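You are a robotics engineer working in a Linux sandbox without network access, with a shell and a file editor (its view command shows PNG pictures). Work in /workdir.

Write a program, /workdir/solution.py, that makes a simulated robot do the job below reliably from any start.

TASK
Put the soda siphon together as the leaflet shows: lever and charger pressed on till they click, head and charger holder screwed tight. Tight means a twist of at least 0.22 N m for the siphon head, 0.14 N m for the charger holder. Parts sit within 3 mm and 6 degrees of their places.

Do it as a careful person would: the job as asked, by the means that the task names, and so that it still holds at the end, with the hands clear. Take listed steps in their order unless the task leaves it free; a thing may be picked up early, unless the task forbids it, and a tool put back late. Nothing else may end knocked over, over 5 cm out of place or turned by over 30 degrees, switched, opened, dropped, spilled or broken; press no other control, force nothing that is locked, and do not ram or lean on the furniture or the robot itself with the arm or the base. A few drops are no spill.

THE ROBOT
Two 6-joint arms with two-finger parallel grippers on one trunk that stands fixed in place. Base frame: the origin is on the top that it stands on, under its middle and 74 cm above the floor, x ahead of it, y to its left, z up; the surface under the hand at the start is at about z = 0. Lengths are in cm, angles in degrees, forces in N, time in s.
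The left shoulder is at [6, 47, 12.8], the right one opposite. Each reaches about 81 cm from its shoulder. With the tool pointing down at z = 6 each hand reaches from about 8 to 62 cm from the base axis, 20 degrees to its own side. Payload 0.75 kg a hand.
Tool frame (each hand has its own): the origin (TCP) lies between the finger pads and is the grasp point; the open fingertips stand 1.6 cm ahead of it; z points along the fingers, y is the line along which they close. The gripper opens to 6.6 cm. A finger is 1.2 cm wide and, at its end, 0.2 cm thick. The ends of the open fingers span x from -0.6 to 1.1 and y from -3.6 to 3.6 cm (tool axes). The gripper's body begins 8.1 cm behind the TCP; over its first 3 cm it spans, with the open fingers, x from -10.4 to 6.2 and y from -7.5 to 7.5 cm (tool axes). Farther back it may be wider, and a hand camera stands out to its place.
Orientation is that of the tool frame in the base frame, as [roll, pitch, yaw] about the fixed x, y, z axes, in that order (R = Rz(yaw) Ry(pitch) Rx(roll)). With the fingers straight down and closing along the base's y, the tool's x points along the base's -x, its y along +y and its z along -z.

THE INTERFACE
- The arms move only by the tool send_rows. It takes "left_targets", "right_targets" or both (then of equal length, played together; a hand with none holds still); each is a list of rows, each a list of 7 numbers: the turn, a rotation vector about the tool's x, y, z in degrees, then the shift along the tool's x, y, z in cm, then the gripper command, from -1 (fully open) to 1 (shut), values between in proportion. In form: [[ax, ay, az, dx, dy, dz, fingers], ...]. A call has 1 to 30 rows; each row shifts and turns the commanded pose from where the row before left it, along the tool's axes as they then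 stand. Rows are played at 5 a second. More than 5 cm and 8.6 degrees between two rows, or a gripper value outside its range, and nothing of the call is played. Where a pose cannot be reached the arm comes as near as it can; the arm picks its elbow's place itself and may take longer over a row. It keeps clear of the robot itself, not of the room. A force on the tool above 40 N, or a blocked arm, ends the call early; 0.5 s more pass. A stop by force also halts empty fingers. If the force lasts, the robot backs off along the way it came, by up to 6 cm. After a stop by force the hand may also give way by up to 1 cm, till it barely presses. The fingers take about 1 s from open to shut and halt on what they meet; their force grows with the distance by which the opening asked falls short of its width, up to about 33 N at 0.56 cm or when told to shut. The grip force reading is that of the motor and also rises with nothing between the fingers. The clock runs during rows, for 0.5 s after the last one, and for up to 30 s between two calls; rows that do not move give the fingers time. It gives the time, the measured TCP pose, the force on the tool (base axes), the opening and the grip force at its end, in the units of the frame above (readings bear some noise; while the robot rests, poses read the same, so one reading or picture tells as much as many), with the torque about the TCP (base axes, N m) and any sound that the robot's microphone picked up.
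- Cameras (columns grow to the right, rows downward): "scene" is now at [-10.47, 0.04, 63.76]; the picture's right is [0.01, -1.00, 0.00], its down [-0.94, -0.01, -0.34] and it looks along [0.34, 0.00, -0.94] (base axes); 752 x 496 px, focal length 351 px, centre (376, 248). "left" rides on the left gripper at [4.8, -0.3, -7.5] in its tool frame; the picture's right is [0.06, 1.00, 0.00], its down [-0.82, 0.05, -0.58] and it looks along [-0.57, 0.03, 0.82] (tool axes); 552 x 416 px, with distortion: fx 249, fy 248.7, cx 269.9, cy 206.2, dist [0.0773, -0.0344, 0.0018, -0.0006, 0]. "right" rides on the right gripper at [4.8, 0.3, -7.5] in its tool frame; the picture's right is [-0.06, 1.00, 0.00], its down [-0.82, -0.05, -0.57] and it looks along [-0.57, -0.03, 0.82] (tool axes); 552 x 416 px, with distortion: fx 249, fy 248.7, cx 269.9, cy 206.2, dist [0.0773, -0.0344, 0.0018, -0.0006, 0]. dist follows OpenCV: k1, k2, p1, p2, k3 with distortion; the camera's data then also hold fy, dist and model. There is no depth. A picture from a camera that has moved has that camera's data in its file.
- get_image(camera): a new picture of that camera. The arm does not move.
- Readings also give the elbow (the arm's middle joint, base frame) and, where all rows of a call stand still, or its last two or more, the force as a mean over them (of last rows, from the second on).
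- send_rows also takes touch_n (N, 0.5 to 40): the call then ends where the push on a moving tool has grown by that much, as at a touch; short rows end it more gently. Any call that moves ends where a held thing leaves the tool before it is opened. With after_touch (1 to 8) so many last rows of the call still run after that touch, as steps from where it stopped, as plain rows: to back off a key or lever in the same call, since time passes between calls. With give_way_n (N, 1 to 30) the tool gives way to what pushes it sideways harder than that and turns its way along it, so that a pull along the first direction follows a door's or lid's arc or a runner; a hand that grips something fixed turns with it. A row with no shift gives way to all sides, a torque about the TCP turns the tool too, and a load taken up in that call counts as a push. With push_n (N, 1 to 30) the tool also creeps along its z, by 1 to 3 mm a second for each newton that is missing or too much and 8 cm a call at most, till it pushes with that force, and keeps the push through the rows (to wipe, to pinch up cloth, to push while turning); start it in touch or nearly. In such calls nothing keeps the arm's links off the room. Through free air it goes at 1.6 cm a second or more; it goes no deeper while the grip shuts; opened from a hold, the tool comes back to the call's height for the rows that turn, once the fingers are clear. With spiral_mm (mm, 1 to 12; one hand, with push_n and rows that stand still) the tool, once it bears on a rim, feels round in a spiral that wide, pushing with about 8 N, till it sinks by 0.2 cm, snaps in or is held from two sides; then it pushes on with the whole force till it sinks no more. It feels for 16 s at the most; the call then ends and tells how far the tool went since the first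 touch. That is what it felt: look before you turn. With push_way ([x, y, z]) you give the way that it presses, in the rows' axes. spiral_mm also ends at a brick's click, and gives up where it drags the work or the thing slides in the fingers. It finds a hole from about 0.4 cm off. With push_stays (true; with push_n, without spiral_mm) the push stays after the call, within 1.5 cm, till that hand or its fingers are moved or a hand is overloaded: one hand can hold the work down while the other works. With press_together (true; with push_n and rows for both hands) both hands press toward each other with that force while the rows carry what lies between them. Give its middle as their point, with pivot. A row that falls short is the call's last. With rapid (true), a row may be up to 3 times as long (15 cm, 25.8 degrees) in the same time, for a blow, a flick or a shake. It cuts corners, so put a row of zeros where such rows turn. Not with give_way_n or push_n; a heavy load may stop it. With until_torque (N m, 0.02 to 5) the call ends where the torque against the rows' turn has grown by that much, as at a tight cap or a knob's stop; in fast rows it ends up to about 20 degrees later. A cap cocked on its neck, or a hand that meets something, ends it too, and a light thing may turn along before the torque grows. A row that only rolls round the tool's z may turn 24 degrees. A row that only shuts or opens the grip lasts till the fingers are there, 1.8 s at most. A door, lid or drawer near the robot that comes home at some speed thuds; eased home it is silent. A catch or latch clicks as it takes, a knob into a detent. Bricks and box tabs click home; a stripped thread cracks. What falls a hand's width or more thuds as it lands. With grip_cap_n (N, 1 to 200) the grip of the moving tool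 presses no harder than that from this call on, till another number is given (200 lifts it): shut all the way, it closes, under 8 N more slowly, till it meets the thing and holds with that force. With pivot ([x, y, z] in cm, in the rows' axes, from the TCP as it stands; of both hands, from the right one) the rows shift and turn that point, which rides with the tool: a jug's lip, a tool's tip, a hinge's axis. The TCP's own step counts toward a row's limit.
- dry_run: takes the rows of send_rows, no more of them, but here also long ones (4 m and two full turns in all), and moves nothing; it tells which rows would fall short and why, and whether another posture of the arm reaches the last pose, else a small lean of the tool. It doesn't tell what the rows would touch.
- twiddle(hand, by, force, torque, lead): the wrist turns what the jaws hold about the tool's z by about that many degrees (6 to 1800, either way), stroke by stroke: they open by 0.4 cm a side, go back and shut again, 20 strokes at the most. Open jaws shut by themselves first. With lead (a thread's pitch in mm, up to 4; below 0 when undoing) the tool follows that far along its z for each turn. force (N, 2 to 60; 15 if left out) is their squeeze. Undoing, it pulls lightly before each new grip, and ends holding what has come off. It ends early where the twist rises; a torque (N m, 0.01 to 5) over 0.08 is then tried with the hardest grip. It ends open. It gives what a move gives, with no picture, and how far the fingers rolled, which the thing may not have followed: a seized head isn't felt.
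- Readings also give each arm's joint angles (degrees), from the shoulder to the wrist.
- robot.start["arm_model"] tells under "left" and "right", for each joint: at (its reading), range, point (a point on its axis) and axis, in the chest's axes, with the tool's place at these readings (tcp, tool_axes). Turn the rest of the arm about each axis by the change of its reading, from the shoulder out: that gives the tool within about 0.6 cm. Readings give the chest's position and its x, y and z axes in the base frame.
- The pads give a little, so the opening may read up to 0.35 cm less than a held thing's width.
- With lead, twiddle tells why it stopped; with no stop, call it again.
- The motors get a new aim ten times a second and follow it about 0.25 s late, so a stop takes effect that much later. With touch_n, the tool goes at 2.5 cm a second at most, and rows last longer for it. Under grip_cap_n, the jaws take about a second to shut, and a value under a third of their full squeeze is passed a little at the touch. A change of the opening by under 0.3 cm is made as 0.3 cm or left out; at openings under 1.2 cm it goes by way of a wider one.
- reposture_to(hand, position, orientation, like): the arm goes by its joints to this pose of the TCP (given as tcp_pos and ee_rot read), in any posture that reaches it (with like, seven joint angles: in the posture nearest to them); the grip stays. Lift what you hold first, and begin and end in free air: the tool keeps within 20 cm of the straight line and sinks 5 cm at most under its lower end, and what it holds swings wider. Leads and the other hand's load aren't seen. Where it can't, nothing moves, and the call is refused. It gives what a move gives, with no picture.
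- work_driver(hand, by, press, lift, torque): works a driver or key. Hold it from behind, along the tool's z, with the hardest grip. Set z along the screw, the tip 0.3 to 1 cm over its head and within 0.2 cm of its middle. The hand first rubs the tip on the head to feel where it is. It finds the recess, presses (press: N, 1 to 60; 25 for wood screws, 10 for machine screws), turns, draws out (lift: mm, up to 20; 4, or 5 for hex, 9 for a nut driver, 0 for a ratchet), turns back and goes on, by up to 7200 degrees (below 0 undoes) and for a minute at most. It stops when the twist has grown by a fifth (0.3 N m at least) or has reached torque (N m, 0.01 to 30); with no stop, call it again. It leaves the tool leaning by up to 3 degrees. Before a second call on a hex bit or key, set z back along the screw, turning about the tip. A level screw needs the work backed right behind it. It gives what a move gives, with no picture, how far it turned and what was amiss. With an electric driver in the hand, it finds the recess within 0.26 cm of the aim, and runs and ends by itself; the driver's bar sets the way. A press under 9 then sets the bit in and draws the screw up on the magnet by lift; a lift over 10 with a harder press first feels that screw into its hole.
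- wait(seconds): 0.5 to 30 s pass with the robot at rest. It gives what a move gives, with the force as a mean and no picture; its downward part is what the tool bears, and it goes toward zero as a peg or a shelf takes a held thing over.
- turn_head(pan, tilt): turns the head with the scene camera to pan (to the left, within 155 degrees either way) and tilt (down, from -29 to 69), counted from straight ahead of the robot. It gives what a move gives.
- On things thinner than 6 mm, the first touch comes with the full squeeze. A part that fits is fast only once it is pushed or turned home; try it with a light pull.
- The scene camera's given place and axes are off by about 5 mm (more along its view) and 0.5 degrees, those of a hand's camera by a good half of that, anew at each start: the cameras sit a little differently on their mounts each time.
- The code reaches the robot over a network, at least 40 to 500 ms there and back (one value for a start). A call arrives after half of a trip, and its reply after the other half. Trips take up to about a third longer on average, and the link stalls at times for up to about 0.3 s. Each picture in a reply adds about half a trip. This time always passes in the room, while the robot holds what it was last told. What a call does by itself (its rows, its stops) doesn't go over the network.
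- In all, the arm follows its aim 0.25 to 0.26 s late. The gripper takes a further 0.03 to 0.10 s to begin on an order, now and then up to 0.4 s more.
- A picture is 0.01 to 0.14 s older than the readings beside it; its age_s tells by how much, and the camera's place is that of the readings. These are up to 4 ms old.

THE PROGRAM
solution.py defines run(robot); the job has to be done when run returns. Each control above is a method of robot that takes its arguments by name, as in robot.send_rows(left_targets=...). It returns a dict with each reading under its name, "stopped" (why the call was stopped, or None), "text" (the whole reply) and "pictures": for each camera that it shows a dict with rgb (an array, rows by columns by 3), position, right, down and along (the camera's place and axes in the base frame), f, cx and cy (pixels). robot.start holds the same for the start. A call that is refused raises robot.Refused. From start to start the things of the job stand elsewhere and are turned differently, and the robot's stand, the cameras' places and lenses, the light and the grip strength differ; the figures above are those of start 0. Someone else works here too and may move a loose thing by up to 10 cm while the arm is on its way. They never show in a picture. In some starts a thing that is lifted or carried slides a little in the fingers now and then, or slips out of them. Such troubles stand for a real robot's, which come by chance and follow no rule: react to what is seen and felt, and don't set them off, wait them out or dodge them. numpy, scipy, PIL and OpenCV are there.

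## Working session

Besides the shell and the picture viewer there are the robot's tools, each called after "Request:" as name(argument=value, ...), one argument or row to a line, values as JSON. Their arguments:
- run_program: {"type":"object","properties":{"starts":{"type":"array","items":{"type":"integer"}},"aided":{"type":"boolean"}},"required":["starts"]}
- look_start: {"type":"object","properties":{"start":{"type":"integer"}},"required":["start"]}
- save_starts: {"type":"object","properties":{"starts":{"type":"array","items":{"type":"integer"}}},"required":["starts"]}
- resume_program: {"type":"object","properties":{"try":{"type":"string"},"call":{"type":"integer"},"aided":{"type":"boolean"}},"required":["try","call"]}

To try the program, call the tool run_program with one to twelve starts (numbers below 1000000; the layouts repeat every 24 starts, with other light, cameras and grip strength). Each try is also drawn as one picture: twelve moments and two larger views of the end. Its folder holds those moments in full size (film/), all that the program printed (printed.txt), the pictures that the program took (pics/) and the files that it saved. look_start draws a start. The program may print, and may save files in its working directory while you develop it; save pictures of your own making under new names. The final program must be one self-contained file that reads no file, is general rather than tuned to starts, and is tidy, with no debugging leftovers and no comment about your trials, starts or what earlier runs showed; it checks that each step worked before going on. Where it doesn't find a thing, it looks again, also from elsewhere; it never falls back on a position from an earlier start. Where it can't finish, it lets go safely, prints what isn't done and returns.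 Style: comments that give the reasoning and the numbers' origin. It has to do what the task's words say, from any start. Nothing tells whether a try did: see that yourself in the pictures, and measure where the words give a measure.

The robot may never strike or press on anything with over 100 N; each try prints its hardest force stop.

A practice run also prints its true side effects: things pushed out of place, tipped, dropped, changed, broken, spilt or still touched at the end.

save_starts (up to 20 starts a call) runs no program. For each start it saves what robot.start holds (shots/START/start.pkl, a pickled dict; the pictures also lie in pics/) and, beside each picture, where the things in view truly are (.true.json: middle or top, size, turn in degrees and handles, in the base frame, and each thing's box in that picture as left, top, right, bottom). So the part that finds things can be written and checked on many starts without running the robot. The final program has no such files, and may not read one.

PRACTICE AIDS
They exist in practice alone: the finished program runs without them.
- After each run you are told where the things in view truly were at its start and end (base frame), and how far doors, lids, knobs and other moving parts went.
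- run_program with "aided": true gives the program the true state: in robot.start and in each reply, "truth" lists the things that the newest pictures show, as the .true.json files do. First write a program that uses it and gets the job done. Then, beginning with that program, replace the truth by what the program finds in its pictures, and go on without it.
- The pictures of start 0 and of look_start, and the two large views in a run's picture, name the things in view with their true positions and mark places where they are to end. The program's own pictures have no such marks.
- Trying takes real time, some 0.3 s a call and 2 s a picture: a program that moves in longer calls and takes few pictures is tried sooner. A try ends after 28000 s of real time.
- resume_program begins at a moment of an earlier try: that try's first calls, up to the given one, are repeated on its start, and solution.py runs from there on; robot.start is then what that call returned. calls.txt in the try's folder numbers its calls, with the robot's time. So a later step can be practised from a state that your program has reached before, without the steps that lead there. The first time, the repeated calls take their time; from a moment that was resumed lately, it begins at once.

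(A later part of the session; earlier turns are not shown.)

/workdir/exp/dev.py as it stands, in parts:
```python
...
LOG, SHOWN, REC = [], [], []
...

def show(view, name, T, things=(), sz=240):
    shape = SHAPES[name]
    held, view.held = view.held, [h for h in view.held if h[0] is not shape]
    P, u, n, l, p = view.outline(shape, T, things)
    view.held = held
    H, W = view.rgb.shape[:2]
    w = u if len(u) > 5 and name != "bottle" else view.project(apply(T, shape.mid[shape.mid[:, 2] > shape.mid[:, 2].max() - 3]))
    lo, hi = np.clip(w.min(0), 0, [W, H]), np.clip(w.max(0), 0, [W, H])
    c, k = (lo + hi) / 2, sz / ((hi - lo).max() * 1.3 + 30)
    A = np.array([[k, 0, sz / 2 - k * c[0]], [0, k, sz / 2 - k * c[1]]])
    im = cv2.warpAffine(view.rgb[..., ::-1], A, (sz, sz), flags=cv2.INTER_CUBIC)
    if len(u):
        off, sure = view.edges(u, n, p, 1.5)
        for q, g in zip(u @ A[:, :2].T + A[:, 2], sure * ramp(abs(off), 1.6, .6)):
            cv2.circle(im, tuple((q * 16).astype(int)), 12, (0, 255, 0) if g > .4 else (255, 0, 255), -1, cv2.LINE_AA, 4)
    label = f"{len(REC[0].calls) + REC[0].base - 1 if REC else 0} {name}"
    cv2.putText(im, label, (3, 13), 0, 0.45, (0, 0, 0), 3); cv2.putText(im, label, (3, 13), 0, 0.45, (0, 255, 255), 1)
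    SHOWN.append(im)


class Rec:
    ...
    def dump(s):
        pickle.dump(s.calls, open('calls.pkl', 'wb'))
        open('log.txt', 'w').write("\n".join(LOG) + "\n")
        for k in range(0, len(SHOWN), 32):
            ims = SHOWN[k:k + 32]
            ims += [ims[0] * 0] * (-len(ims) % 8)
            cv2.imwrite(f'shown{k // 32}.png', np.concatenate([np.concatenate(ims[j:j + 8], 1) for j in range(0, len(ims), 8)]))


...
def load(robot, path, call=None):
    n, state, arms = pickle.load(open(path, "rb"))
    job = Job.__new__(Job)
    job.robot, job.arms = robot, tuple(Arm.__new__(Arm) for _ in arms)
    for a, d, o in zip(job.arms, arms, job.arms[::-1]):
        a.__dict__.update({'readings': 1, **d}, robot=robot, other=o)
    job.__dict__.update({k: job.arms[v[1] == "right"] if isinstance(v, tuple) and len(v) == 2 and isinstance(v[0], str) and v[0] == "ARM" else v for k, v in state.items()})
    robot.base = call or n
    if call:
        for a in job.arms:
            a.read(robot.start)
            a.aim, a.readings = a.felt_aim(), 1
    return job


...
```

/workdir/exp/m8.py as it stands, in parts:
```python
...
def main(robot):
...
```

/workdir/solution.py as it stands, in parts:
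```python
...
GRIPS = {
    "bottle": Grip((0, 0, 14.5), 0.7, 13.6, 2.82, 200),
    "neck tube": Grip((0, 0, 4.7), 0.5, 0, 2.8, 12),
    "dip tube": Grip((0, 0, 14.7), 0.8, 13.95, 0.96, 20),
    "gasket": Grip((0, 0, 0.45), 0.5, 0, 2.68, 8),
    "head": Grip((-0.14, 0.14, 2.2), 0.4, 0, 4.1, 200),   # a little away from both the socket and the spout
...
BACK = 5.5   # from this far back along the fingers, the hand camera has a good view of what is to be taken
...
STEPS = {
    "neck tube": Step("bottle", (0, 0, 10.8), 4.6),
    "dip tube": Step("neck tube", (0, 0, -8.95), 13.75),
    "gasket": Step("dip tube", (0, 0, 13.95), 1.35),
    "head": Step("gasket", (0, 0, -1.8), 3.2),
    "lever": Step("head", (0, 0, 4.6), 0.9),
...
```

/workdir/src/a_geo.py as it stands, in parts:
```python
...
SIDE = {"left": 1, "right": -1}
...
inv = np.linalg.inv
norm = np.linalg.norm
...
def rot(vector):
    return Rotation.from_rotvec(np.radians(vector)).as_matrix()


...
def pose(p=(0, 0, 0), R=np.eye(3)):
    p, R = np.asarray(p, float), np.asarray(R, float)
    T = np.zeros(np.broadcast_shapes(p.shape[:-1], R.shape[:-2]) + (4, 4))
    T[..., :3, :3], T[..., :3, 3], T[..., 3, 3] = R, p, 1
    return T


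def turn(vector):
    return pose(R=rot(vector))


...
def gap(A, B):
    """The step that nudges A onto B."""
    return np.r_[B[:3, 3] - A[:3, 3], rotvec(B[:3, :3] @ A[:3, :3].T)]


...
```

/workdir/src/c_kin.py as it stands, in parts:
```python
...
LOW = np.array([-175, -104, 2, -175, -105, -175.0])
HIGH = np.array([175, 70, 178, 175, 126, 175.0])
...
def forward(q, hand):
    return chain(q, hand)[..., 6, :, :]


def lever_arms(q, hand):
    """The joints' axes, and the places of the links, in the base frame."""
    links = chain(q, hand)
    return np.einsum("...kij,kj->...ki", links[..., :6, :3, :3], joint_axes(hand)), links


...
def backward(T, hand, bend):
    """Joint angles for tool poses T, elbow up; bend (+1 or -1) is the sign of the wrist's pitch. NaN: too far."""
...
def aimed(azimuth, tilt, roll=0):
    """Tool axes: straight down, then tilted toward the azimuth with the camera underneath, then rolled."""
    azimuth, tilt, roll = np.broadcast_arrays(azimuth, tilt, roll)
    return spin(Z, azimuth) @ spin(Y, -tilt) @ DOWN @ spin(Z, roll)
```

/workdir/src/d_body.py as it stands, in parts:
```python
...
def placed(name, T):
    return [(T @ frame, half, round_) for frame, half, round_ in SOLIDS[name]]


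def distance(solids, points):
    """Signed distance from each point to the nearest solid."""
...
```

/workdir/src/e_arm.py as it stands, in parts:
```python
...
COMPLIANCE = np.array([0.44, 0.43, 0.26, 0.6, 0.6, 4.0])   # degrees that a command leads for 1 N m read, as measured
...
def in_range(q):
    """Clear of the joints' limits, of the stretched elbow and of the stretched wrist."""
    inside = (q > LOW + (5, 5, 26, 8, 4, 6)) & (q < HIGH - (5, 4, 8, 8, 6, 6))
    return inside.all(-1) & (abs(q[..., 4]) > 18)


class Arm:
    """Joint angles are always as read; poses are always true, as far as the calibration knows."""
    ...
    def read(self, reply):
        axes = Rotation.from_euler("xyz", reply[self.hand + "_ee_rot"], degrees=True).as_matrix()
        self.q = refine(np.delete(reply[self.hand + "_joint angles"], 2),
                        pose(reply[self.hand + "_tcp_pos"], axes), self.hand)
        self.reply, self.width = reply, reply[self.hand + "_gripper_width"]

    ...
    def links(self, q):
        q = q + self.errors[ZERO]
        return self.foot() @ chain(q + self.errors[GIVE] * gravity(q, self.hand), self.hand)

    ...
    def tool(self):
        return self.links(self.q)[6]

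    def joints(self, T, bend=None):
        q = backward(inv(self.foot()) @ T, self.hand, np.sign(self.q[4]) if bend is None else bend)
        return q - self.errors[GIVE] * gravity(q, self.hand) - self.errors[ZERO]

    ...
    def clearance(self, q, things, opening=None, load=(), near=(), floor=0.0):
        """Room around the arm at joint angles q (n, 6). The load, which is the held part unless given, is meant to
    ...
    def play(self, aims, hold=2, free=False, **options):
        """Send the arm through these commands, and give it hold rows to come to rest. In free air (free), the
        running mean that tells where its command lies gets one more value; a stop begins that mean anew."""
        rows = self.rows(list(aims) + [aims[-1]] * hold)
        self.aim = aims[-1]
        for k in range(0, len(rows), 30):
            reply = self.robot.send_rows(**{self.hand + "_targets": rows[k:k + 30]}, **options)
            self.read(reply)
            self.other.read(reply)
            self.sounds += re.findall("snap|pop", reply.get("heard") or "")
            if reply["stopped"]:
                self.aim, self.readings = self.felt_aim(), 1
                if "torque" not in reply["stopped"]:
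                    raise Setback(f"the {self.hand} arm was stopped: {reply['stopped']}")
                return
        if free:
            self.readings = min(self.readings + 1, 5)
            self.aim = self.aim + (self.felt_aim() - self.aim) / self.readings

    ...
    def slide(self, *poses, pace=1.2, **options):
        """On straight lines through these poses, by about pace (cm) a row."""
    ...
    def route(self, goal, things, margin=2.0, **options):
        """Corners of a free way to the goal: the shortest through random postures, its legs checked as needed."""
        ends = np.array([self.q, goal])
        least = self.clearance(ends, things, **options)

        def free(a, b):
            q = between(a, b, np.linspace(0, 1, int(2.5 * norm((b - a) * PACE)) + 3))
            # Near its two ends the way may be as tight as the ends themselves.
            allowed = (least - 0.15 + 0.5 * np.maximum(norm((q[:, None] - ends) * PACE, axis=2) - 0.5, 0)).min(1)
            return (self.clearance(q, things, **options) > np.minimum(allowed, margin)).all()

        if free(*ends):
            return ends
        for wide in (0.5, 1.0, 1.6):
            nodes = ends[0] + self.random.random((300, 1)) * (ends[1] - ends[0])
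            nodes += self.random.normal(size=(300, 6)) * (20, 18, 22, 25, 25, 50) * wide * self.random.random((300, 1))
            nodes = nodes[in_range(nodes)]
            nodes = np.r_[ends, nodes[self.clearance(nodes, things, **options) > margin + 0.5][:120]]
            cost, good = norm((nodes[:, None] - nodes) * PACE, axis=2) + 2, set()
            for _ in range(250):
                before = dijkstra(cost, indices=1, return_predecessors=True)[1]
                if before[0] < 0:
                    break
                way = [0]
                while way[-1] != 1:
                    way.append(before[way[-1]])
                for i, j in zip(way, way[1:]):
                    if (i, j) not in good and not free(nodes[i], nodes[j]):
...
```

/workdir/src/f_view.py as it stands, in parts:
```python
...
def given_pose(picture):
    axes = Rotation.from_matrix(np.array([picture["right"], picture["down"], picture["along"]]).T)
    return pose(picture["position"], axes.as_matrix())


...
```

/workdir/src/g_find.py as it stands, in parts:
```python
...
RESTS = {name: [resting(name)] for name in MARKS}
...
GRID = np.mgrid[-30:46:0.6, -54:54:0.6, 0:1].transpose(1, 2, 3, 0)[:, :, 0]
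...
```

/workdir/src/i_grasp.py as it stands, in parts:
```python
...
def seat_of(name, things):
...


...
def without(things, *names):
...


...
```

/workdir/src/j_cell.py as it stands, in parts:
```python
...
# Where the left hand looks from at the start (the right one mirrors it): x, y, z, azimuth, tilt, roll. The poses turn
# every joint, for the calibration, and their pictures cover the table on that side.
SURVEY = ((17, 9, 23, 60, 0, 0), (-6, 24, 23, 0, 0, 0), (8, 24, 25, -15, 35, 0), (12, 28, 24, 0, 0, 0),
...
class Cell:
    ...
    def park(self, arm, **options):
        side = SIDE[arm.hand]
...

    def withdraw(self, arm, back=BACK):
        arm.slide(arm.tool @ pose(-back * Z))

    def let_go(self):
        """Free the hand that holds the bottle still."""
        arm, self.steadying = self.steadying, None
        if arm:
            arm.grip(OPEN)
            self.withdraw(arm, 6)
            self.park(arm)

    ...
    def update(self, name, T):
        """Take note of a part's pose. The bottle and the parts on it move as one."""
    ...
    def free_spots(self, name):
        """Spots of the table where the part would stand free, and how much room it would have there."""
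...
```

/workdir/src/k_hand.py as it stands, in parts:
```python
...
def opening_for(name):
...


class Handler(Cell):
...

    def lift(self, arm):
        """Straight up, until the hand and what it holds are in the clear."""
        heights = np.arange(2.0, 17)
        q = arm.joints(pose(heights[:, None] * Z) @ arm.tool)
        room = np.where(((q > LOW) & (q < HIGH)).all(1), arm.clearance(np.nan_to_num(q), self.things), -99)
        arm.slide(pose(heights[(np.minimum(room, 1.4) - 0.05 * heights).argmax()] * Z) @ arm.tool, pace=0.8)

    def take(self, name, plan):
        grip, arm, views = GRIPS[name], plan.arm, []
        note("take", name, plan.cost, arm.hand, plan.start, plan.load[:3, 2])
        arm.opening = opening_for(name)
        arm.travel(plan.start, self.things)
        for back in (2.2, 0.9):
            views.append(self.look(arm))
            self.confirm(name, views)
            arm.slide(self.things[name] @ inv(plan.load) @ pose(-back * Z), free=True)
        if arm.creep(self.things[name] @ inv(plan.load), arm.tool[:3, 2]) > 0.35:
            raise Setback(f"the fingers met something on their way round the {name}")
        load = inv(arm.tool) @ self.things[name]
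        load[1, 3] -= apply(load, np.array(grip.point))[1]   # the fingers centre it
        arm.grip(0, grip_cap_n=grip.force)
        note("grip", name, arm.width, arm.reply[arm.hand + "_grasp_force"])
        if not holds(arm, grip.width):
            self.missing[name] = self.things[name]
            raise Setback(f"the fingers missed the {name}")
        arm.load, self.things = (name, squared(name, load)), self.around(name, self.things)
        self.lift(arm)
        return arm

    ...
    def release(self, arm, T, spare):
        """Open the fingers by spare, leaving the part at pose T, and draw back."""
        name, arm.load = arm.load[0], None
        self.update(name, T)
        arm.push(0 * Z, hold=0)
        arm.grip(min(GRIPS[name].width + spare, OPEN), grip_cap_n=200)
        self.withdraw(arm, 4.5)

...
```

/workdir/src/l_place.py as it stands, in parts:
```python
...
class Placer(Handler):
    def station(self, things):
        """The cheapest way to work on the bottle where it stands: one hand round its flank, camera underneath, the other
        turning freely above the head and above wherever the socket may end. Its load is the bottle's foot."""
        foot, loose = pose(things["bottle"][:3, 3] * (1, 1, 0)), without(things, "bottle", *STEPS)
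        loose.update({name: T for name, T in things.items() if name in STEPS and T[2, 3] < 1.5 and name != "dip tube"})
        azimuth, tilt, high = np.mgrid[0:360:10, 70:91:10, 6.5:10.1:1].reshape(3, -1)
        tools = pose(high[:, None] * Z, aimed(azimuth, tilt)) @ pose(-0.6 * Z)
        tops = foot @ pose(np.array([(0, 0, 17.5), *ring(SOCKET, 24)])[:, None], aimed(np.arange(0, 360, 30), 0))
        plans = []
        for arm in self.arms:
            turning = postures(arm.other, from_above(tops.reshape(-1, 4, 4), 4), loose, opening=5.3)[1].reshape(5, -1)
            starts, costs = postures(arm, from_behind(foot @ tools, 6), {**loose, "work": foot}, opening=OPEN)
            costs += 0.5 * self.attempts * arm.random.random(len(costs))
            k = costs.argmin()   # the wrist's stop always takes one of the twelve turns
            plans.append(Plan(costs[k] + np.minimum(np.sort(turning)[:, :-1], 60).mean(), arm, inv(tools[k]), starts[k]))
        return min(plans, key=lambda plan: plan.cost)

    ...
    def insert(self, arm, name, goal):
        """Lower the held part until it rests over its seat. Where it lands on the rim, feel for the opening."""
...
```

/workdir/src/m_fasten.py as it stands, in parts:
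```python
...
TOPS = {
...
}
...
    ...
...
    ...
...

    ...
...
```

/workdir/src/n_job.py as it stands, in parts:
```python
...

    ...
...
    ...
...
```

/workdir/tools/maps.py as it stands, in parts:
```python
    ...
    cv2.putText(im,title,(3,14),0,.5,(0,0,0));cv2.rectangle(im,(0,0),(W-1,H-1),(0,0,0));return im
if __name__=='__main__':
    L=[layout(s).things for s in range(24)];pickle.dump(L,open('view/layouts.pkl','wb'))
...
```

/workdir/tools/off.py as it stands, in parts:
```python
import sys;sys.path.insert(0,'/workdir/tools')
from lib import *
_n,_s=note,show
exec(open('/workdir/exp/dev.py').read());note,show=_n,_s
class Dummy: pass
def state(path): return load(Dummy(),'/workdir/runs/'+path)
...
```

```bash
    def place(self, name):
        """Put the part on loosely, with whichever hand does it best."""
        arm = next((arm for arm in self.arms if arm.load), None)
        if not arm:
            if not self.arranged and "head" not in self.fitted:
                self.arrange()
            plan = self.plan(name, on_seat(name, self.things), self.things)
            if self.steadying and plan.cost > 6:
                self.let_go()
                plan = self.plan(name, on_seat(name, self.things), self.things)
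            if plan.cost > RELAY and name != "dip tube" and self.relay(name, plan.cost):
                return
            if not plan.arm:
                self.arranged = False
                raise Setback(f"no grasp brings the {name} to the bottle")
            arm = self.take(name, plan)
        goal = self.line_up(arm, name)
        self.insert(arm, name, goal)
        self.release(arm, arm.tool @ arm.load[1], 0.9)
        if not self.seated(name, self.things[name], [self.look(arm)]):
            self.missing[name] = self.things[name]
            raise Setback(f"the {name} is not seen on its seat")
        self.arranged &= name != "gasket"
        self.park(arm)
E
cat > src/m_fasten.py <<'E'


# ---------------------------------------------------------------- making the parts fast

# How each part is met from straight above: the fingertips' height over its seat, the opening, and the turns of the hand
# that are allowed (on the head the fingers have to miss socket and spout). Last, the twist (N m, as read) to which it is
# screwed. The reading includes about 0.1 of the wrist's friction, so both end at about twice what is asked.
Top = namedtuple("Top", "height opening azimuths twist")
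TOPS = {
    "head": Top(1.7, 5.3, np.array([135, -45]), 0.56),
    "lever": Top(1.64, 0, np.arange(0, 360, 15), None),
    "charger": Top(4.3, 3.4, np.arange(0, 360, 15), None),
    "holder": Top(4.6, 4.2, np.arange(0, 360, 15), 0.48),
}
ROLL = np.eye(6)[5]


def flank(view, foot):
    """The step sideways from this point to the middle of the bottle's teal flank, or None if that is not in view."""
    side, across = unit(np.cross(Z, foot - view.eye)), np.linspace(-5.5, 5.5, 111)
    points = foot + across[:, None, None] * side + np.linspace(2, 10, 17)[:, None] * Z
    teal = np.percentile(sample(view.paint("teal"), view.project(points)), 75, axis=1)   # past fingers and lettering
    band = across[teal > 0.5]
    note("flank", len(band), band[[0, -1]] if len(band) else None)
    return side * (band[0] + band[-1]) / 2 if 45 < len(band) < 72 else None


class Fastener(Placer):
    def steady(self):
        """Have one hand hold the bottle still, and give the other."""
        if not self.steadying:
            plan = self.station(self.things)
            if plan.cost == np.inf:
                raise Setback("no hand can hold the bottle where it stands")
            arm, foot = plan.arm, self.things["bottle"][:3, 3] * (1, 1, 0)
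            note("steady", plan.cost, arm.hand, plan.start)
            arm.opening = OPEN
            arm.travel(plan.start, self.things)
            for back in (3.5, 1):   # the open fingers pass the bottle by only 3 mm
                step = flank(self.look(arm), foot)
                if step is None:
                    self.missing["bottle"] = self.things["bottle"]
                    raise Setback("the bottle is not where it was")
                foot = foot + step
                arm.slide(pose(foot) @ inv(plan.load) @ pose(-back * Z), pace=0.7, free=back > 3)
            arm.creep(pose(foot) @ inv(plan.load), arm.tool[:3, 2], step=0.35)
            arm.grip(0, grip_cap_n=200)
            note("held", arm.width, arm.reply[arm.hand + "_grasp_force"])
            if not holds(arm, 6.1):
                raise Setback("the fingers are not round the bottle")
            self.steadying = arm
        return self.steadying.other

    def tops(self, name):
        """The tool's poses on the part from straight above. For screwing, the wrist's axis is the part's."""
        top, head = TOPS[name], self.things["head"]
        seat = head if name == "head" else seat_of(name, {"head": head, "charger": seat_of("charger", self.things)})
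        return seat @ pose(top.height * Z, aimed(top.azimuths, 0)) @ pose((0 if top.twist else -PAD_X, 0, -TIP))

    def reach_down(self, arm, name, margin=2.0):
        """Bring the hand down onto the part and, unless it is shut, take hold. Tell how far it can turn clockwise."""
        top, tools, loose = TOPS[name], self.tops(name), self.around("bottle", self.things)
        starts, costs = postures(arm, from_above(tools, 4), loose, opening=top.opening)
        turns, room = np.arange(0.0, 345, 5), np.zeros(len(tools))
        for k in np.nonzero(costs < np.inf)[0] if top.twist else ():
            q = arm.joints(tools[k], np.sign(starts[k, 4])) - SIDE[arm.hand] * turns[:, None] * ROLL
            room[k] = 5 * np.argmin(in_range(q) & (arm.clearance(q, loose, opening=top.opening) > 0.5)) - 5
        # For a press, the camera should look across the line from the head's axis to the socket, to see both.
        k = (costs + (-room if top.twist else abs(np.cos(np.radians(top.azimuths))))).argmin()
        note("reach down", name, arm.hand, costs[k], room[k], starts[k])
        if costs[k] == np.inf:
            self.let_go()
            raise Setback(f"the {name} cannot be reached from above")
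        arm.opening = top.opening
        arm.travel(starts[k], self.things, margin=margin)
        self.confirm("bottle", [self.look(arm)], 0.3)
        short = arm.approach(self.tops(name)[k], -Z, 0.9)
        note("short", short, arm.tool[:3, 3], self.things["head"][:3, 3])
        if short > 0.6:
            raise Setback(f"the fingers met something on their way to the {name}")
        if top.opening:
            arm.grip(0, grip_cap_n=200)
            note("grip", name, arm.width, arm.reply[arm.hand + "_grasp_force"])
            if not holds(arm, GRIPS[name].width):
                self.lose(name)
        return room[k]

    def lose(self, name):
        self.fitted.remove(name)
        self.missing[name] = self.things[name]
        raise Setback(f"the {name} is not on its seat")

    def leave(self, arm, name):
        """Ease off, open, and rise."""
        arm.push(0 * Z, rows=4, hold=0)
        arm.grip(TOPS[name].opening)
        arm.slide(pose(4 * Z) @ arm.tool)

    def stroke(self, arm, name, room, twists):
        """Turn the held part clockwise by up to room: briskly while it runs free, in small steps once it bites. twists
        collects the readings. Tell whether it is tight."""
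        way, start, goal = -SIDE[arm.hand], arm.q[5], TOPS[name].twist
        arm.push(-3 * Z, hold=0)
        while (rest := room - way * (arm.aim[5] - start)) > 1.5:
            if max(twists[-6:], default=0) > 0.2:
                arm.play([arm.aim + 1.5 * way * ROLL])
            else:   # the head's twist grows by 0.07 N m a degree, and a stop comes 0.25 s late: 4 degrees a row at most
                count = int(min(rest, 108) / 4) + 1
                arm.play(arm.aim + np.outer(np.arange(1, count + 1) / count, min(rest, 108) * way * ROLL), until_torque=0.15)
            twists.append(max(arm.reply[arm.hand + "_torque"][2], 0.21 if arm.reply["stopped"] else 0))
            note("   twist", arm.q[5], twists[-1], arm.other.reply[arm.other.hand + "_torque"][2], arm.tool[:3, 3], arm.width)
            # With a weak grip the pads slip before the goal; 30 steps are more than either thread takes to come tight.
            if twists[-1] > goal or len(twists) > 30 and min(twists[-30:]) > 0.2:
                if np.median(twists[-10:]) < 0.66 * goal > twists[-1]:
                    raise Setback(f"the fingers slip on the {name}")
                return True
        return False

    def screw(self, name):
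        arm, twists = self.steady(), []
        for count in range(14):   # the head takes about seven strokes, the holder four
            room = self.reach_down(arm, name, 0.5 if count else 2)
            start = arm.tool
            tight = self.stroke(arm, name, room, twists)
            turned = SIDE[arm.hand] * 0 + gap(start, arm.tool)[5]
            if name == "head":
                self.update(name, self.things[name] @ turn(turned * Z))
            if tight:
                self.fast.add(name)
            self.leave(arm, name)
            if tight:
                return self.park(arm)
        raise Setback(f"the {name} does not come tight")

    def listen(self):
        """A snap tells that the newest push fit has gone home, a pop that one has come off again."""
        for sound in self.sounds:
            pressed = [name for name in ("lever", "charger") if name in self.fitted]
            if sound == "snap":
                self.fast.add("charger" if "lever" in self.fast else "lever")
            elif pressed:
                self.fast.discard("charger" if "charger" in self.fast and "holder" not in self.fitted else "lever")
        self.sounds.clear()

    def press(self, name):
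        """Press straight down, harder and harder, until it snaps. The lever is pressed with the shut fingertips: fingers
        that open from it would pull it off again."""
        arm = self.steady()
        self.reach_down(arm, name)
        start = arm.tool[2, 3]
        for force in range(6, 48, 2 + self.attempts):
            arm.push(-force * Z)
            note("   push", force, arm.bearing(-Z), arm.reply[arm.hand + "_force"], arm.tool[:3, 3], self.sounds)
            self.listen()
            if name in self.fast:
                break
            if arm.tool[2, 3] < start - 1.3:
                self.lose(name)
        arm.push(-2 * Z, rows=5)
        self.leave(arm, name)
        self.listen()
        if name not in self.fast:
            raise Setback(f"the {name} has not clicked")
        self.things[name] = seat_of(name, self.things)
        self.park(arm)
E
cat > src/n_job.py <<'E'


# ---------------------------------------------------------------- the job

ATTEMPTS = 7   # at one step


class Job(Fastener):
    def steps_left(self):
        self.listen()
        for name in STEPS:
            if name not in self.fitted:
                yield self.place, name
            if name in TOPS and name not in self.fast:
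                yield self.screw if TOPS[name].twist else self.press, name

    def recover(self, keep):
        """Get clear after a setback. A part that is still in the fingers may be kept for the next attempt."""
        for arm in self.arms:
            if arm is self.steadying:
                continue
            if arm.load:
                arm.grip(0)
                if not holds(arm, GRIPS[arm.load[0]].width):
                    self.missing[arm.load[0]], arm.load = arm.tool @ arm.load[1], None
            if arm.clearance(arm.q[None], self.things)[0] < 1.4:
                if arm.load:
                    self.lift(arm)
                else:
                    arm.push(0 * Z, rows=4, hold=0)
                    arm.grip(min(arm.width + 1.2, OPEN) if arm.opening < arm.width - 0.3 else arm.opening, grip_cap_n=200)
                    self.withdraw(arm)
            if arm.load and (not keep or arm.load[0] == "bottle"):
                self.set_down(arm)
            # Where a tall thing has gone is not known, so the way is over the top of it.
            self.park(arm, floor=TALLEST * any(name in self.missing for name in ("bottle", "block", "dip tube")))

    def assemble(self):
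        """Always do the first step that is still open; what has failed is thus tried again."""
        trouble, fewest = False, np.inf
        while True:
            left = len(list(self.steps_left()))
            self.attempts, fewest = (self.attempts + 1) * (left >= fewest), min(left, fewest)
            if self.attempts >= ATTEMPTS:
                return
            try:
                if trouble:
                    self.recover(keep=self.attempts % 2 == 1)
                trouble = False
                if not left:
                    self.let_go()
                self.review()
                steps = list(self.steps_left())
                if not steps:
                    return self.let_go()
                save(self, f"{left}_{self.attempts}")
                note("STEP", steps[0][0].__name__, steps[0][1], self.arms[0].reply["time"])
                steps[0][0](steps[0][1])
            except (Setback, self.robot.Refused) as setback:
                print("Setback:", setback)
                note("SETBACK", setback)
                trouble = True

    def finish(self):
        """Leave the hands empty and clear, and tell what is not done."""
        for action in (lambda: self.recover(keep=False), self.let_go):
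            try:
                action()
            except (Setback, self.robot.Refused) as setback:
                print("Setback:", setback)
        left = [f"{action.__name__} the {name}" for action, name in self.steps_left()]
        print("Not done: " + ", ".join(left) if left else "The siphon is put together.")


def run(robot):
    job = Job(robot)
    try:
        job.survey()
        job.assemble()
    except (Setback, robot.Refused) as setback:
        print("Setback:", setback)
    job.finish()
E
rm src/l_job.py; sed -i 's/^import re$/import copy\nimport re/' src/a_geo.py; head -5 src/a_geo.py
```

```text
import copy
import re
from collections import namedtuple

import cv2
```

```bash
cd /workdir && python3 - <<'E'
def sub(f,a,b,n=1):
    s=open(f).read(); assert s.count(a)>=1,(f,a); open(f,'w').write(s.replace(a,b) if n==0 else s.replace(a,b,n))
f='src/m_fasten.py'
sub(f,'''            turned = SIDE[arm.hand] * 0 + gap(start, arm.tool)[5]
            if name == "head":
                self.update(name, self.things[name] @ turn(turned * Z))
''','''            self.update(name, self.things[name] @ turn(gap(start, arm.tool)[5] * Z)) if name == "head" else None
''')
sub(f,'''            self.update(name, self.things[name] @ turn(gap(start, arm.tool)[5] * Z)) if name == "head" else None
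''','''            self.things[name] = self.things[name] @ turn(gap(start, arm.tool)[5] * Z)
''')
sub(f,'''        for sound in self.sounds:
            pressed = [name for name in ("lever", "charger") if name in self.fitted]
            if sound == "snap":
                self.fast.add("charger" if "lever" in self.fast else "lever")
            elif pressed:
                self.fast.discard("charger" if "charger" in self.fast and "holder" not in self.fitted else "lever")
        self.sounds.clear()
''','''        for sound in self.sounds * ("head" in self.fast):
            if sound == "snap":
                self.fast.add("charger" if "lever" in self.fast else "lever")
            else:
                self.fast.discard("charger" if "charger" in self.fast and "holder" not in self.fitted else "lever")
            for name in self.fast.intersection(self.fitted, ("lever", "charger")):
                self.things[name] = seat_of(name, self.things)
        self.sounds.clear()
''')
sub(f,'''        self.things[name] = seat_of(name, self.things)
        self.park(arm)
''','''        self.park(arm)
''')
sub(f,'''        top, head = TOPS[name], self.things["head"]
        seat = head if name == "head" else seat_of(name, {"head": head, "charger": seat_of("charger", self.things)})
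''','''        top, seat = TOPS[name], self.things[name] if name == "head" else seat_of(name, self.things)
''')
f='src/l_place.py'
sub(f,'''        foot, loose = pose(things["bottle"][:3, 3] * (1, 1, 0)), without(things, "bottle", *STEPS)
        loose.update({name: T for name, T in things.items() if name in STEPS and T[2, 3] < 1.5 and name != "dip tube"})
''','''        foot = pose(things["bottle"][:3, 3] * (1, 1, 0))
        loose = without(things, "bottle", *list(STEPS)[:4], *self.fitted)
''')
f='src/k_hand.py'
s=open(f).read(); a=s.index('    def lift(self'); b=s.index('    def take(')
open(f,'w').write(s[:a]+s[b:])
sub(f,'self.lift(arm)','self.get_clear(arm, Z, 2)')
sub(f,'self.withdraw(arm, 4.5)','self.get_clear(arm, -arm.tool[:3, 2], 5)')
f='src/j_cell.py'
sub(f,'''    def withdraw(self, arm, back=BACK):
        arm.slide(arm.tool @ pose(-back * Z))
''','''    def get_clear(self, arm, way, far):
        """Straight along way by about far, or as much as brings the hand and what it holds into the clear."""
        lengths = np.arange(1.0, 17)
        q = arm.joints(pose(lengths[:, None] * way) @ arm.tool)
        room = np.where(((q > LOW) & (q < HIGH)).all(1), arm.clearance(np.nan_to_num(q), self.things), -99).clip(max=1.4)
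        open_ = np.logical_and.accumulate(room > np.maximum.accumulate(room) - 0.5)   # not past anything else
        arm.slide(pose(lengths[(room - 0.05 * abs(lengths - far))[open_].argmax()] * way) @ arm.tool, pace=0.9)
''')
sub(f,'self.withdraw(arm, 6)','self.get_clear(arm, -arm.tool[:3, 2], 6)')
f='src/n_job.py'
sub(f,'self.lift(arm)','self.get_clear(arm, Z, 2)')
sub(f,'self.withdraw(arm)','self.get_clear(arm, -arm.tool[:3, 2], 5)')
f='exp/dev.py'
sub(f,'def show(view, name, T, things=(), sz=240):\n','def show(view, name, T, things=(), wanted=True, sz=200):\n    if not wanted: return\n')
sub(f,'''        for k in range(0, len(SHOWN), 32):
            ims = SHOWN[k:k + 32]
            ims += [ims[0] * 0] * (-len(ims) % 8)
            cv2.imwrite(f'shown{k // 32}.png', np.concatenate([np.concatenate(ims[j:j + 8], 1) for j in range(0, len(ims), 8)]))
''','''        pickle.dump([cv2.imencode('.jpg', im)[1] for im in SHOWN], open('shown.pkl', 'wb'))
''')
sub(f,'''    job.__dict__.update({k: job''','''    for a in job.arms: a.sounds = state.get("sounds", [])
    job.__dict__.update({k: job''')
sub(f,'''def run(robot):
    robot = Rec(robot)
    try:
        main(robot)
''','''main = run


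def run(robot):
    robot = Rec(robot)
    try:
        main(robot)
''')
E
cat > tools/mock.py <<'E'
"""kinematic stand-in for the robot: checks rows, plays them ideally"""
from lib import *
class Mock:
    class Refused(Exception): pass
    def __init__(s,start,verbose=False):
        s.start=start;s.t=0;s.n=0;s.q={h:np.delete(start[h+'_joint angles'],2) for h in SIDE};s.w={h:6.6 for h in SIDE}
        s.A={h:type('A',(),{'hand':h}) for h in SIDE}
        s.qc={h:s.q[h]+Arm.lag(s.A[h],s.q[h],0) for h in SIDE};s.cmd={h:forward(s.qc[h],h) for h in SIDE};s.trace=[];s.pics=0
        s.job=None;s.on={h:None for h in SIDE};s.togo={'head':1100+360*np.random.rand(),'holder':1065};s.pushes=0;s.twist=0
    def reply(s,**more):
        r={'stopped':None,'text':'','time':s.t}
        for h in SIDE:
            q=s.q[h];T=forward(q,h);axes,links=lever_arms(q,h)
            eff=((0,.3,0,0,0,0)-(s.qc[h]-q-Arm.lag(s.A[h],q,0)))/COMPLIANCE
            w=np.linalg.lstsq(np.c_[np.cross(axes,links[4,:3,3]-links[:6,:3,3])/100,axes],eff,rcond=None)[0]
            if s.on[h] in s.togo and s.on[h] in s.job.fitted: w[5]=.08+max(0,-s.togo[s.on[h]])*.05*(abs(s.qc[h][5]-q[5])>.1)
            r.update({h+'_tcp_pos':list(T[:3,3]),h+'_ee_rot':list(Rotation.from_matrix(T[:3,:3]).as_euler('xyz',degrees=True)),h+'_joint angles':list(np.insert(q,2,0)),h+'_gripper_width':s.w[h],h+'_torque':list(w[3:]),h+'_force':list(w[:3]),h+'_grasp_force':0})
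        r.update(more);return r
    def send_rows(s,**k):
        s.n+=1
        for h in SIDE:
            rows=k.get(h+'_targets')
            if not rows: continue
            assert len(rows)<=30
            s.t+=1
            for r in rows:
                assert norm(r[:3])<=8.6 and norm(r[3:6])<=5 and abs(r[6])<=1,r
                s.cmd[h]=s.cmd[h]@pose(r[3:6],rot(r[:3]));c=[backward(s.cmd[h],h,b) for b in(1,-1)];q=min(c,key=lambda q:abs(q-s.qc[h]).max())
                old=s.q[h];s.t+=.2
                if abs(q[4])>3: assert abs(q-s.qc[h]).max()<30,(h,q,s.qc[h]);s.qc[h]=q
                lag=lambda sl:Arm.lag(s.A[h],s.qc[h],sl)
                if not(s.pushes and abs(q-old).max()<12): s.q[h]=np.clip(s.q[h],s.qc[h]-lag(1),s.qc[h]-lag(-1))
                want=(1-r[6])*3.3
                if want>.1: s.on[h]=None
                elif s.job and s.w[h]>.1 and not s.on[h]:
                    p=forward(s.q[h],h)[:3,3]
                    d={n:distance(placed(n,T),p[None])[0] for n,T in s.job.things.items() if n in GRIPS and not(n in s.job.fitted[:-1])}
                    n=min(d,key=d.get)
                    if d['bottle']<.3 and s.w[h]>4.4 and p[2]<11 or (d['bottle']<1.2 and abs(s.w[h]-opening_for('bottle'))<.05): n='bottle'
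                    if d[n]<1.3: s.on[h]=n;s.w[h]=6 if n=='bottle' and p[2]<11 else GRIPS[n].width-.1
                if not s.on[h]: s.w[h]=want
                if s.job: s.check(h)
                if s.on[h] in s.togo and s.on[h] in s.job.fitted:
                    s.togo[s.on[h]]+=SIDE[h]*(s.q[h][5]-old[5])
                    if 'until_torque' in k and s.togo[s.on[h]]<-1: return s.reply(stopped='the torque grew')
        return s.reply()
    def check(s,h): pass
    def turn_head(s,**k): return s.reply()
    def wait(s,**k): return s.reply()
    def get_image(s,camera):
        s.pics+=1;p=dict(s.start['pictures'][camera])
        if camera!='scene':
            T=forward(s.q[camera],camera)@inv(forward(np.delete(s.start[camera+'_joint angles'],2),camera))@given_pose(p);p.update(position=T[:3,3],right=T[:3,0],down=T[:3,1],along=T[:3,2])
        return {'pictures':{camera:p}}
E
cat > tools/t_job.py <<'E'
"""the whole job on the stand-in, with perception replaced by the model"""
import sys;sys.path.insert(0,'/workdir/tools')
import lib
from lib import *
from mock import Mock
L=pickle.load(open('/workdir/view/layouts.pkl','rb'))
LOG=[]
def note(*a): LOG.append(" ".join(f"{x:.2f}" if isinstance(x,float) else str(x) for x in a))
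lib.note=note;lib.save=lambda *a:None;lib.flank=lambda v,f:np.zeros(3);lib.print=lambda *a:None
_fit=lib.fit
lib.fit=lambda shape,T,*a,**k:(T,.8)
class J(Job):
    def review(self): pass
    def press(self,name):
        arm=self.steady();self.reach_down(arm,name);self.sounds.append('snap');self.leave(arm,name);self.listen();self.park(arm)
def one(a):
    s,seed,moved=a;np.random.seed(s*100+seed);LOG.clear();t=time.time()
    m=Mock(pickle.load(open(f'/workdir/shots/{s}/start.pkl','rb')));j=J(m);j.things=dict(L[s]);m.job=j
    flip=j.things['leaflet'][0,3]<0
    j.table=(GRID[...,0]<21 if flip else GRID[...,0]>-9)
    for a in j.arms:
        a.q=m.q[a.hand]=a.joints(pose((27,44*SIDE[a.hand],29),aimed(-20*SIDE[a.hand],0)),1);a.aim=m.qc[a.hand]=a.q+a.lag(a.q);m.cmd[a.hand]=forward(a.aim,a.hand)
    for a in j.arms: a.read(m.reply())
    if moved:
        for n in np.random.choice(list(GRIPS),moved,replace=False):
            if n=='dip tube': continue
            sp,room=j.free_spots(n);sp=sp[norm(sp-j.things[n][:3,3],axis=1)<10]
            j.things[n]=pose(sp[np.random.randint(len(sp))],rot(np.random.uniform(0,360)*Z))@RESTS[n][0]
    try: j.assemble();j.finish()
    except Exception:
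        import traceback;note('EXC',traceback.format_exc())
    open(f'/workdir/view/mock{s}.txt','w').write("\n".join(LOG))
    out=f'{s:2d} {"OK " if not list(j.steps_left()) else "BAD"} {time.time()-t:3.0f}s calls {m.n} pics {m.pics} T {m.t:.0f} '
    for l in LOG:
        w=l.split()
        if w[0]=='take': k=3 if w[2]=='tube' else 2;out+=f'{w[1][:3]}:{w[k+1][0]}{float(w[k]):.0f} '
        if w[0]=='move': out+='MOVE'+l[l.index('['):].replace(' ',',').replace(',,',',')[:-1].rsplit(',',1)[0]+' '
        if w[0]=='relay': out+='RELAY '
        if w[0]=='steady': out+=f'H:{w[2][0]}{float(w[1]):.0f} '
        if w[0] in('SETBACK','EXC'): out+='\n     !'+l[-300:]+' '
    return out
if __name__=='__main__':
    from multiprocessing import Pool
    seed,moved=int(sys.argv[1]),int(sys.argv[2])
    for o in Pool(2).imap(one,[(int(s),seed,moved) for s in sys.argv[3:] or range(24)]): print(o,flush=True)
E
export OMP_NUM_THREADS=1 OPENBLAS_NUM_THREADS=1; python3 tools/t_job.py 0 0 0 5
```

```text
 0 OK  109s calls 444 pics 71 T 1191 MOVE[15.6,-3.6,0. bot:r1 nec:l3 dip:l3 gas:r2 hea:r10 H:l3 
     !SETBACK the left arm finds no free way H:l3 lev:r3 cha:l2 H:l3 hol:l3 H:l3 
     !SETBACK the left arm finds no free way H:l3 
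 5 BAD  80s calls 129 pics 31 T 293 nec:l2 dip:l2 gas:l2 MOVE[15.6,-7.2,0. bot:r1 hea:r1 H:l2 
     !SETBACK the left arm finds no free way H:l2 
     !SETBACK the left arm finds no free way H:l2 
     !SETBACK the left arm finds no free way H:l2 
     !SETBACK the left arm finds no free way H:l2 
     !SETBACK the left arm finds no free way H:l2 
     !SETBACK the left arm finds no free way H:l3 
     !SETBACK the left arm finds no free way 
```

```bash
cd /workdir && grep -A16 outlook view/mock5.txt | head -40; grep -E "steady|SETB" view/mock5.txt view/mock0.txt; grep -h "hold " runs/014_start5/log.txt runs/0[23]*/log.txt | head
```

```text
outlook 
      [16.9  3.2] 5.7 24.0 
      [13.2  6. ] 5.6 21.3 
      [18.  6.] 5.6 23.5 
      [-8.4 10.8] 5.5 66.3 
      [18.   1.2] 6.0 44.1 
      [8.4 8.4] 5.3 21.9 
      [-3.6 12. ] 5.6 44.1 
      [21.6  9.6] 5.4 21.9 
      [20.4 -8.4] 13.1 14.1 
      [ -8.4 -10.8] 17.1 58.7 
      [19.2 -3.6] 8.0 38.2 
      [18.   1.2] 6.0 44.1 
      [ -3.6 -12. ] 15.0 50.8 
      [15.6 -7.2] 12.2 13.4 
      [13.2  3.6] 5.6 23.7
take neck tube 2.26 left [ 97.9  -21.   133.87   0.    67.13 -67.1 ] [ 0.  0. -1.]
--
outlook 
      [16.9  3.2] 0.0 24.0 
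      [13.2  6. ] 0.0 21.3 
      [18.  6.] 0.0 23.5 
      [-8.4 10.8] 0.0 66.3 
      [18.   1.2] 0.0 44.1 
      [8.4 8.4] 0.0 21.9 
      [-3.6 13.2] 0.0 42.5 
      [21.6  9.6] 0.0 21.9 
      [20.4 -8.4] 0.0 14.1 
      [ -8.4 -10.8] 0.0 58.7 
      [19.2 -3.6] 0.0 38.2 
      [18.   1.2] 0.0 44.1 
      [ -3.6 -12. ] 0.0 50.8 
      [15.6 -7.2] 0.0 13.4 
      [13.2  3.6] 0.0 23.7
move bottle 18.29 [15.6 -7.2  0. ]
view/mock5.txt:steady 1.76 left [ 79.91  24.55 134.92  -0.09 -69.47   0.03]
view/mock5.txt:SETBACK the left arm finds no free way
view/mock5.txt:steady 2.00 left [ 79.91  26.67 134.63  -0.09 -71.3    0.03]
view/mock5.txt:SETBACK the left arm finds no free way
view/mock5.txt:steady 1.77 left [ 79.91  24.55 134.92  -0.09 -69.47   0.03]
view/mock5.txt:SETBACK the left arm finds no free way
view/mock5.txt:steady 2.26 left [ 63.08  28.94 128.23 -39.19 -71.93  14.19]
view/mock5.txt:SETBACK the left arm finds no free way
view/mock5.txt:steady 2.19 left [ 70.82  25.17 133.25 -20.51 -69.68   7.4 ]
view/mock5.txt:SETBACK the left arm finds no free way
view/mock5.txt:steady 1.88 left [ 79.91  26.67 134.63  -0.09 -71.3    0.03]
view/mock5.txt:SETBACK the left arm finds no free way
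view/mock5.txt:steady 2.52 left [ 70.82  27.24 132.97 -20.29 -71.35   6.74]
view/mock5.txt:SETBACK the left arm finds no free way
view/mock0.txt:steady 3.20 left [ 78.46  21.96 142.33  -1.6  -74.3    0.43]
view/mock0.txt:SETBACK the left arm finds no free way
view/mock0.txt:steady 3.46 left [ 78.46  21.96 142.33  -1.6  -74.3    0.43]
view/mock0.txt:steady 3.20 left [ 78.46  21.96 142.33  -1.6  -74.3    0.43]
view/mock0.txt:steady 3.20 left [ 78.46  21.96 142.33  -1.6  -74.3    0.43]
view/mock0.txt:SETBACK the left arm finds no free way
view/mock0.txt:steady 3.44 left [ 78.46  21.96 142.33  -1.6  -74.3    0.43]
134 hold left 1.55 310.00 90.00 8.50 [103.06  23.81 143.23  53.59 -77.52 -12.39] 21
350 hold left 1.26 290.00 90.00 9.50 [ 77.12  24.91 134.48   7.43 -64.6   -4.65] 25
```

```bash
cd /workdir && export OMP_NUM_THREADS=1 OPENBLAS_NUM_THREADS=1 && cat > /tmp/a.py <<'E'
import sys;sys.path.insert(0,'/workdir/tools')
from t_job import *
s=5
m=Mock(pickle.load(open(f'/workdir/shots/{s}/start.pkl','rb')));j=J(m);j.things=without(dict(L[s]),'neck tube','dip tube','gasket','head');j.things['bottle']=pose((15.6,-7.2,0))
for a in j.arms: a.q=a.joints(pose((27,44*SIDE[a.hand],29),aimed(-20*SIDE[a.hand],0)),1)
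a=j.arms[0];g=np.array([79.91,24.55,134.92,-0.09,-69.47,0.03]);print(a.q)
T=forward(g,'left')
for up in (0,2,4,8,12,16,20,25):
    q=a.joints(pose(up*Z)@T,-1);print(up,q,a.clearance(q[None],j.things),a.clearance(q[None],{},floor=-50))
for q5 in range(-100,126,15):
    print(q5,np.array([a.clearance(np.array([[80,0,90,0,q5,q6]],float),{},floor=-50)[0] for q6 in (0,45,90,135,170)]))
E
python3 /tmp/a.py
```

```text
[  8.13 -26.53 103.67   0.   102.86 -11.87]
0 [ 79.91  24.55 134.92  -0.09 -69.47   0.03] [2.3] [3.85]
2 [ 79.91  20.38 135.27  -0.09 -65.65   0.04] [2.85] [3.85]
4 [ 79.91  16.34 135.31  -0.1  -61.65   0.04] [2.85] [4.02]
8 [ 79.91   8.75 134.5   -0.11 -53.25   0.06] [4.52] [5.94]
12 [ 79.91   2.07 132.52  -0.12 -44.6    0.08] [6.65] [6.65]
16 [ 79.91  -3.5  129.45  -0.14 -35.94   0.11] [7.18] [7.18]
20 [ 79.91  -7.89 125.36  -0.18 -27.47   0.16] [7.56] [7.56]
25 [ 79.91 -11.7  118.94  -0.28 -17.24   0.27] [7.88] [7.88]
-100 [1.42 3.04 3.91 4.52 4.75]
-85 [3.54 4.23 5.03 5.58 5.79]
-70 [4.79 5.37 6.01 6.48 6.66]
-55 [5.94 6.39 6.82 7.21 7.36]
-40 [6.94 7.17 7.46 7.75 7.87]
-25 [7.64 7.72 7.91 8.09 8.17]
-10 [8.04 8.08 8.15 8.23 8.26]
5 [8.24 8.22 8.19 8.15 8.13]
20 [8.22 8.16 8.01 7.86 7.8 ]
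35 [7.99 7.89 7.63 7.37 7.25]
50 [7.56 7.41 7.06 6.69 6.31]
65 [6.93 6.75 6.3  5.72 5.21]
80 [6.11 5.9  5.37 4.62 4.  ]
95 [5.13 4.89 4.3  3.44 2.47]
110 [ 4.    3.75  3.11  2.23 -0.3 ]
125 [ 2.77  2.51  1.86  0.96 -2.95]
```

```bash
cd /workdir && export OMP_NUM_THREADS=1 OPENBLAS_NUM_THREADS=1 && python3 - <<'E'
def sub(f,a,b,n=1):
    s=open(f).read(); assert s.count(a)>=1,(f,a); open(f,'w').write(s.replace(a,b) if n==0 else s.replace(a,b,n))
f='src/e_arm.py'
sub(f,'''        """Corners of a free way to the goal: the shortest through random postures, its legs checked as needed."""''',
'''        """Corners of a free way to the goal: the shortest through postures above or behind its ends and random ones,
        its legs checked as needed."""''')
sub(f,'''        for wide in (0.5, 1.0, 1.6):
''','''        up, back = np.array([(4, 0), (10, 0), (18, 0), (0, 5), (5, 5), (12, 5), (20, 8)]).T[:, :, None]
        near = [self.joints(pose(up * Z) @ self.links(q)[6] @ pose(-back * Z), np.sign(q[4])) for q in ends]
        for wide in (0.5, 1.0, 1.6):
''')
sub(f,'''            nodes = nodes[in_range(nodes)]
            nodes = np.r_[ends, nodes[self.clearance(nodes, things, **options) > margin + 0.5][:120]]
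''','''            nodes = np.concatenate(near + [nodes])
            nodes = nodes[in_range(nodes)]
            nodes = np.r_[ends, nodes[self.clearance(nodes, things, **options) > margin + 0.2][:120]]
''')
sub(f,'for _ in range(250):','for _ in range(400):')
E
timeout 570 python3 tools/t_job.py 0 0 5 1 2 3 4 6 7 8 9 10
```

```text
 5 OK   97s calls 436 pics 70 T 1152 nec:l2 dip:l2 gas:l2 MOVE[15.6,-7.2,0. bot:r1 hea:r1 H:l2 lev:r2 cha:r11 H:l2 hol:r3 
 1 OK   84s calls 426 pics 67 T 1118 nec:l2 dip:l2 gas:l2 hea:l1 H:r2 lev:r4 H:r2 cha:l2 hol:l4 
     !SETBACK the left arm finds no free way 
 2 OK   56s calls 472 pics 74 T 1247 MOVE[12.,6. bot:l1 nec:l2 dip:l2 gas:l2 hea:r2 H:r2 lev:l3 H:r2 cha:l2 hol:r2 H:r2 
 3 OK   96s calls 467 pics 75 T 1236 MOVE[24.,,8.4,0. bot:l1 nec:l2 dip:l2 gas:r4 hea:l2 H:r2 lev:r4 H:r2 cha:l47 H:r2 hol:r2 H:r2 
 4 OK   97s calls 475 pics 76 T 1227 MOVE[16.8,7.2,0. bot:r1 nec:l4 dip:l2 gas:l2 hea:l1 H:r2 RELAY lev:r10 lev:l2 H:r2 cha:l3 hol:r3 H:r2 
 6 OK  138s calls 445 pics 73 T 1174 nec:l3 dip:l2 gas:l2 hea:r2 H:r4 lev:r3 H:r4 RELAY cha:r6 cha:r2 H:r4 
     !SETBACK the right arm finds no free way H:r5 hol:r3 H:r4 
 7 OK   86s calls 422 pics 70 T 1108 MOVE[12.,,3.6,0. bot:r1 nec:l2 dip:l2 gas:l2 hea:r1 H:r2 lev:l2 cha:l2 hol:r2 H:r2 
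 8 OK   93s calls 417 pics 69 T 1097 MOVE[10.8,6.,,0. bot:r1 nec:l2 dip:l2 gas:l2 hea:r2 H:r2 lev:l4 cha:l4 hol:r3 H:r2 
 9 OK   87s calls 482 pics 79 T 1279 MOVE[,8.4,-8.4,0. bot:l1 nec:r2 dip:r1 gas:r2 hea:l2 H:l2 RELAY lev:l2 lev:r2 H:l2 cha:l3 H:l2 hol:l8 H:l2 
10 OK   99s calls 475 pics 77 T 1229 MOVE[14.4,7.2,0. bot:r1 nec:l2 dip:l2 gas:l2 MOVE[,24.,-14.4,,0. bot:r1 hea:r2 H:l2 lev:r3 H:l2 cha:l3 H:l2 hol:r3 H:l2 
```

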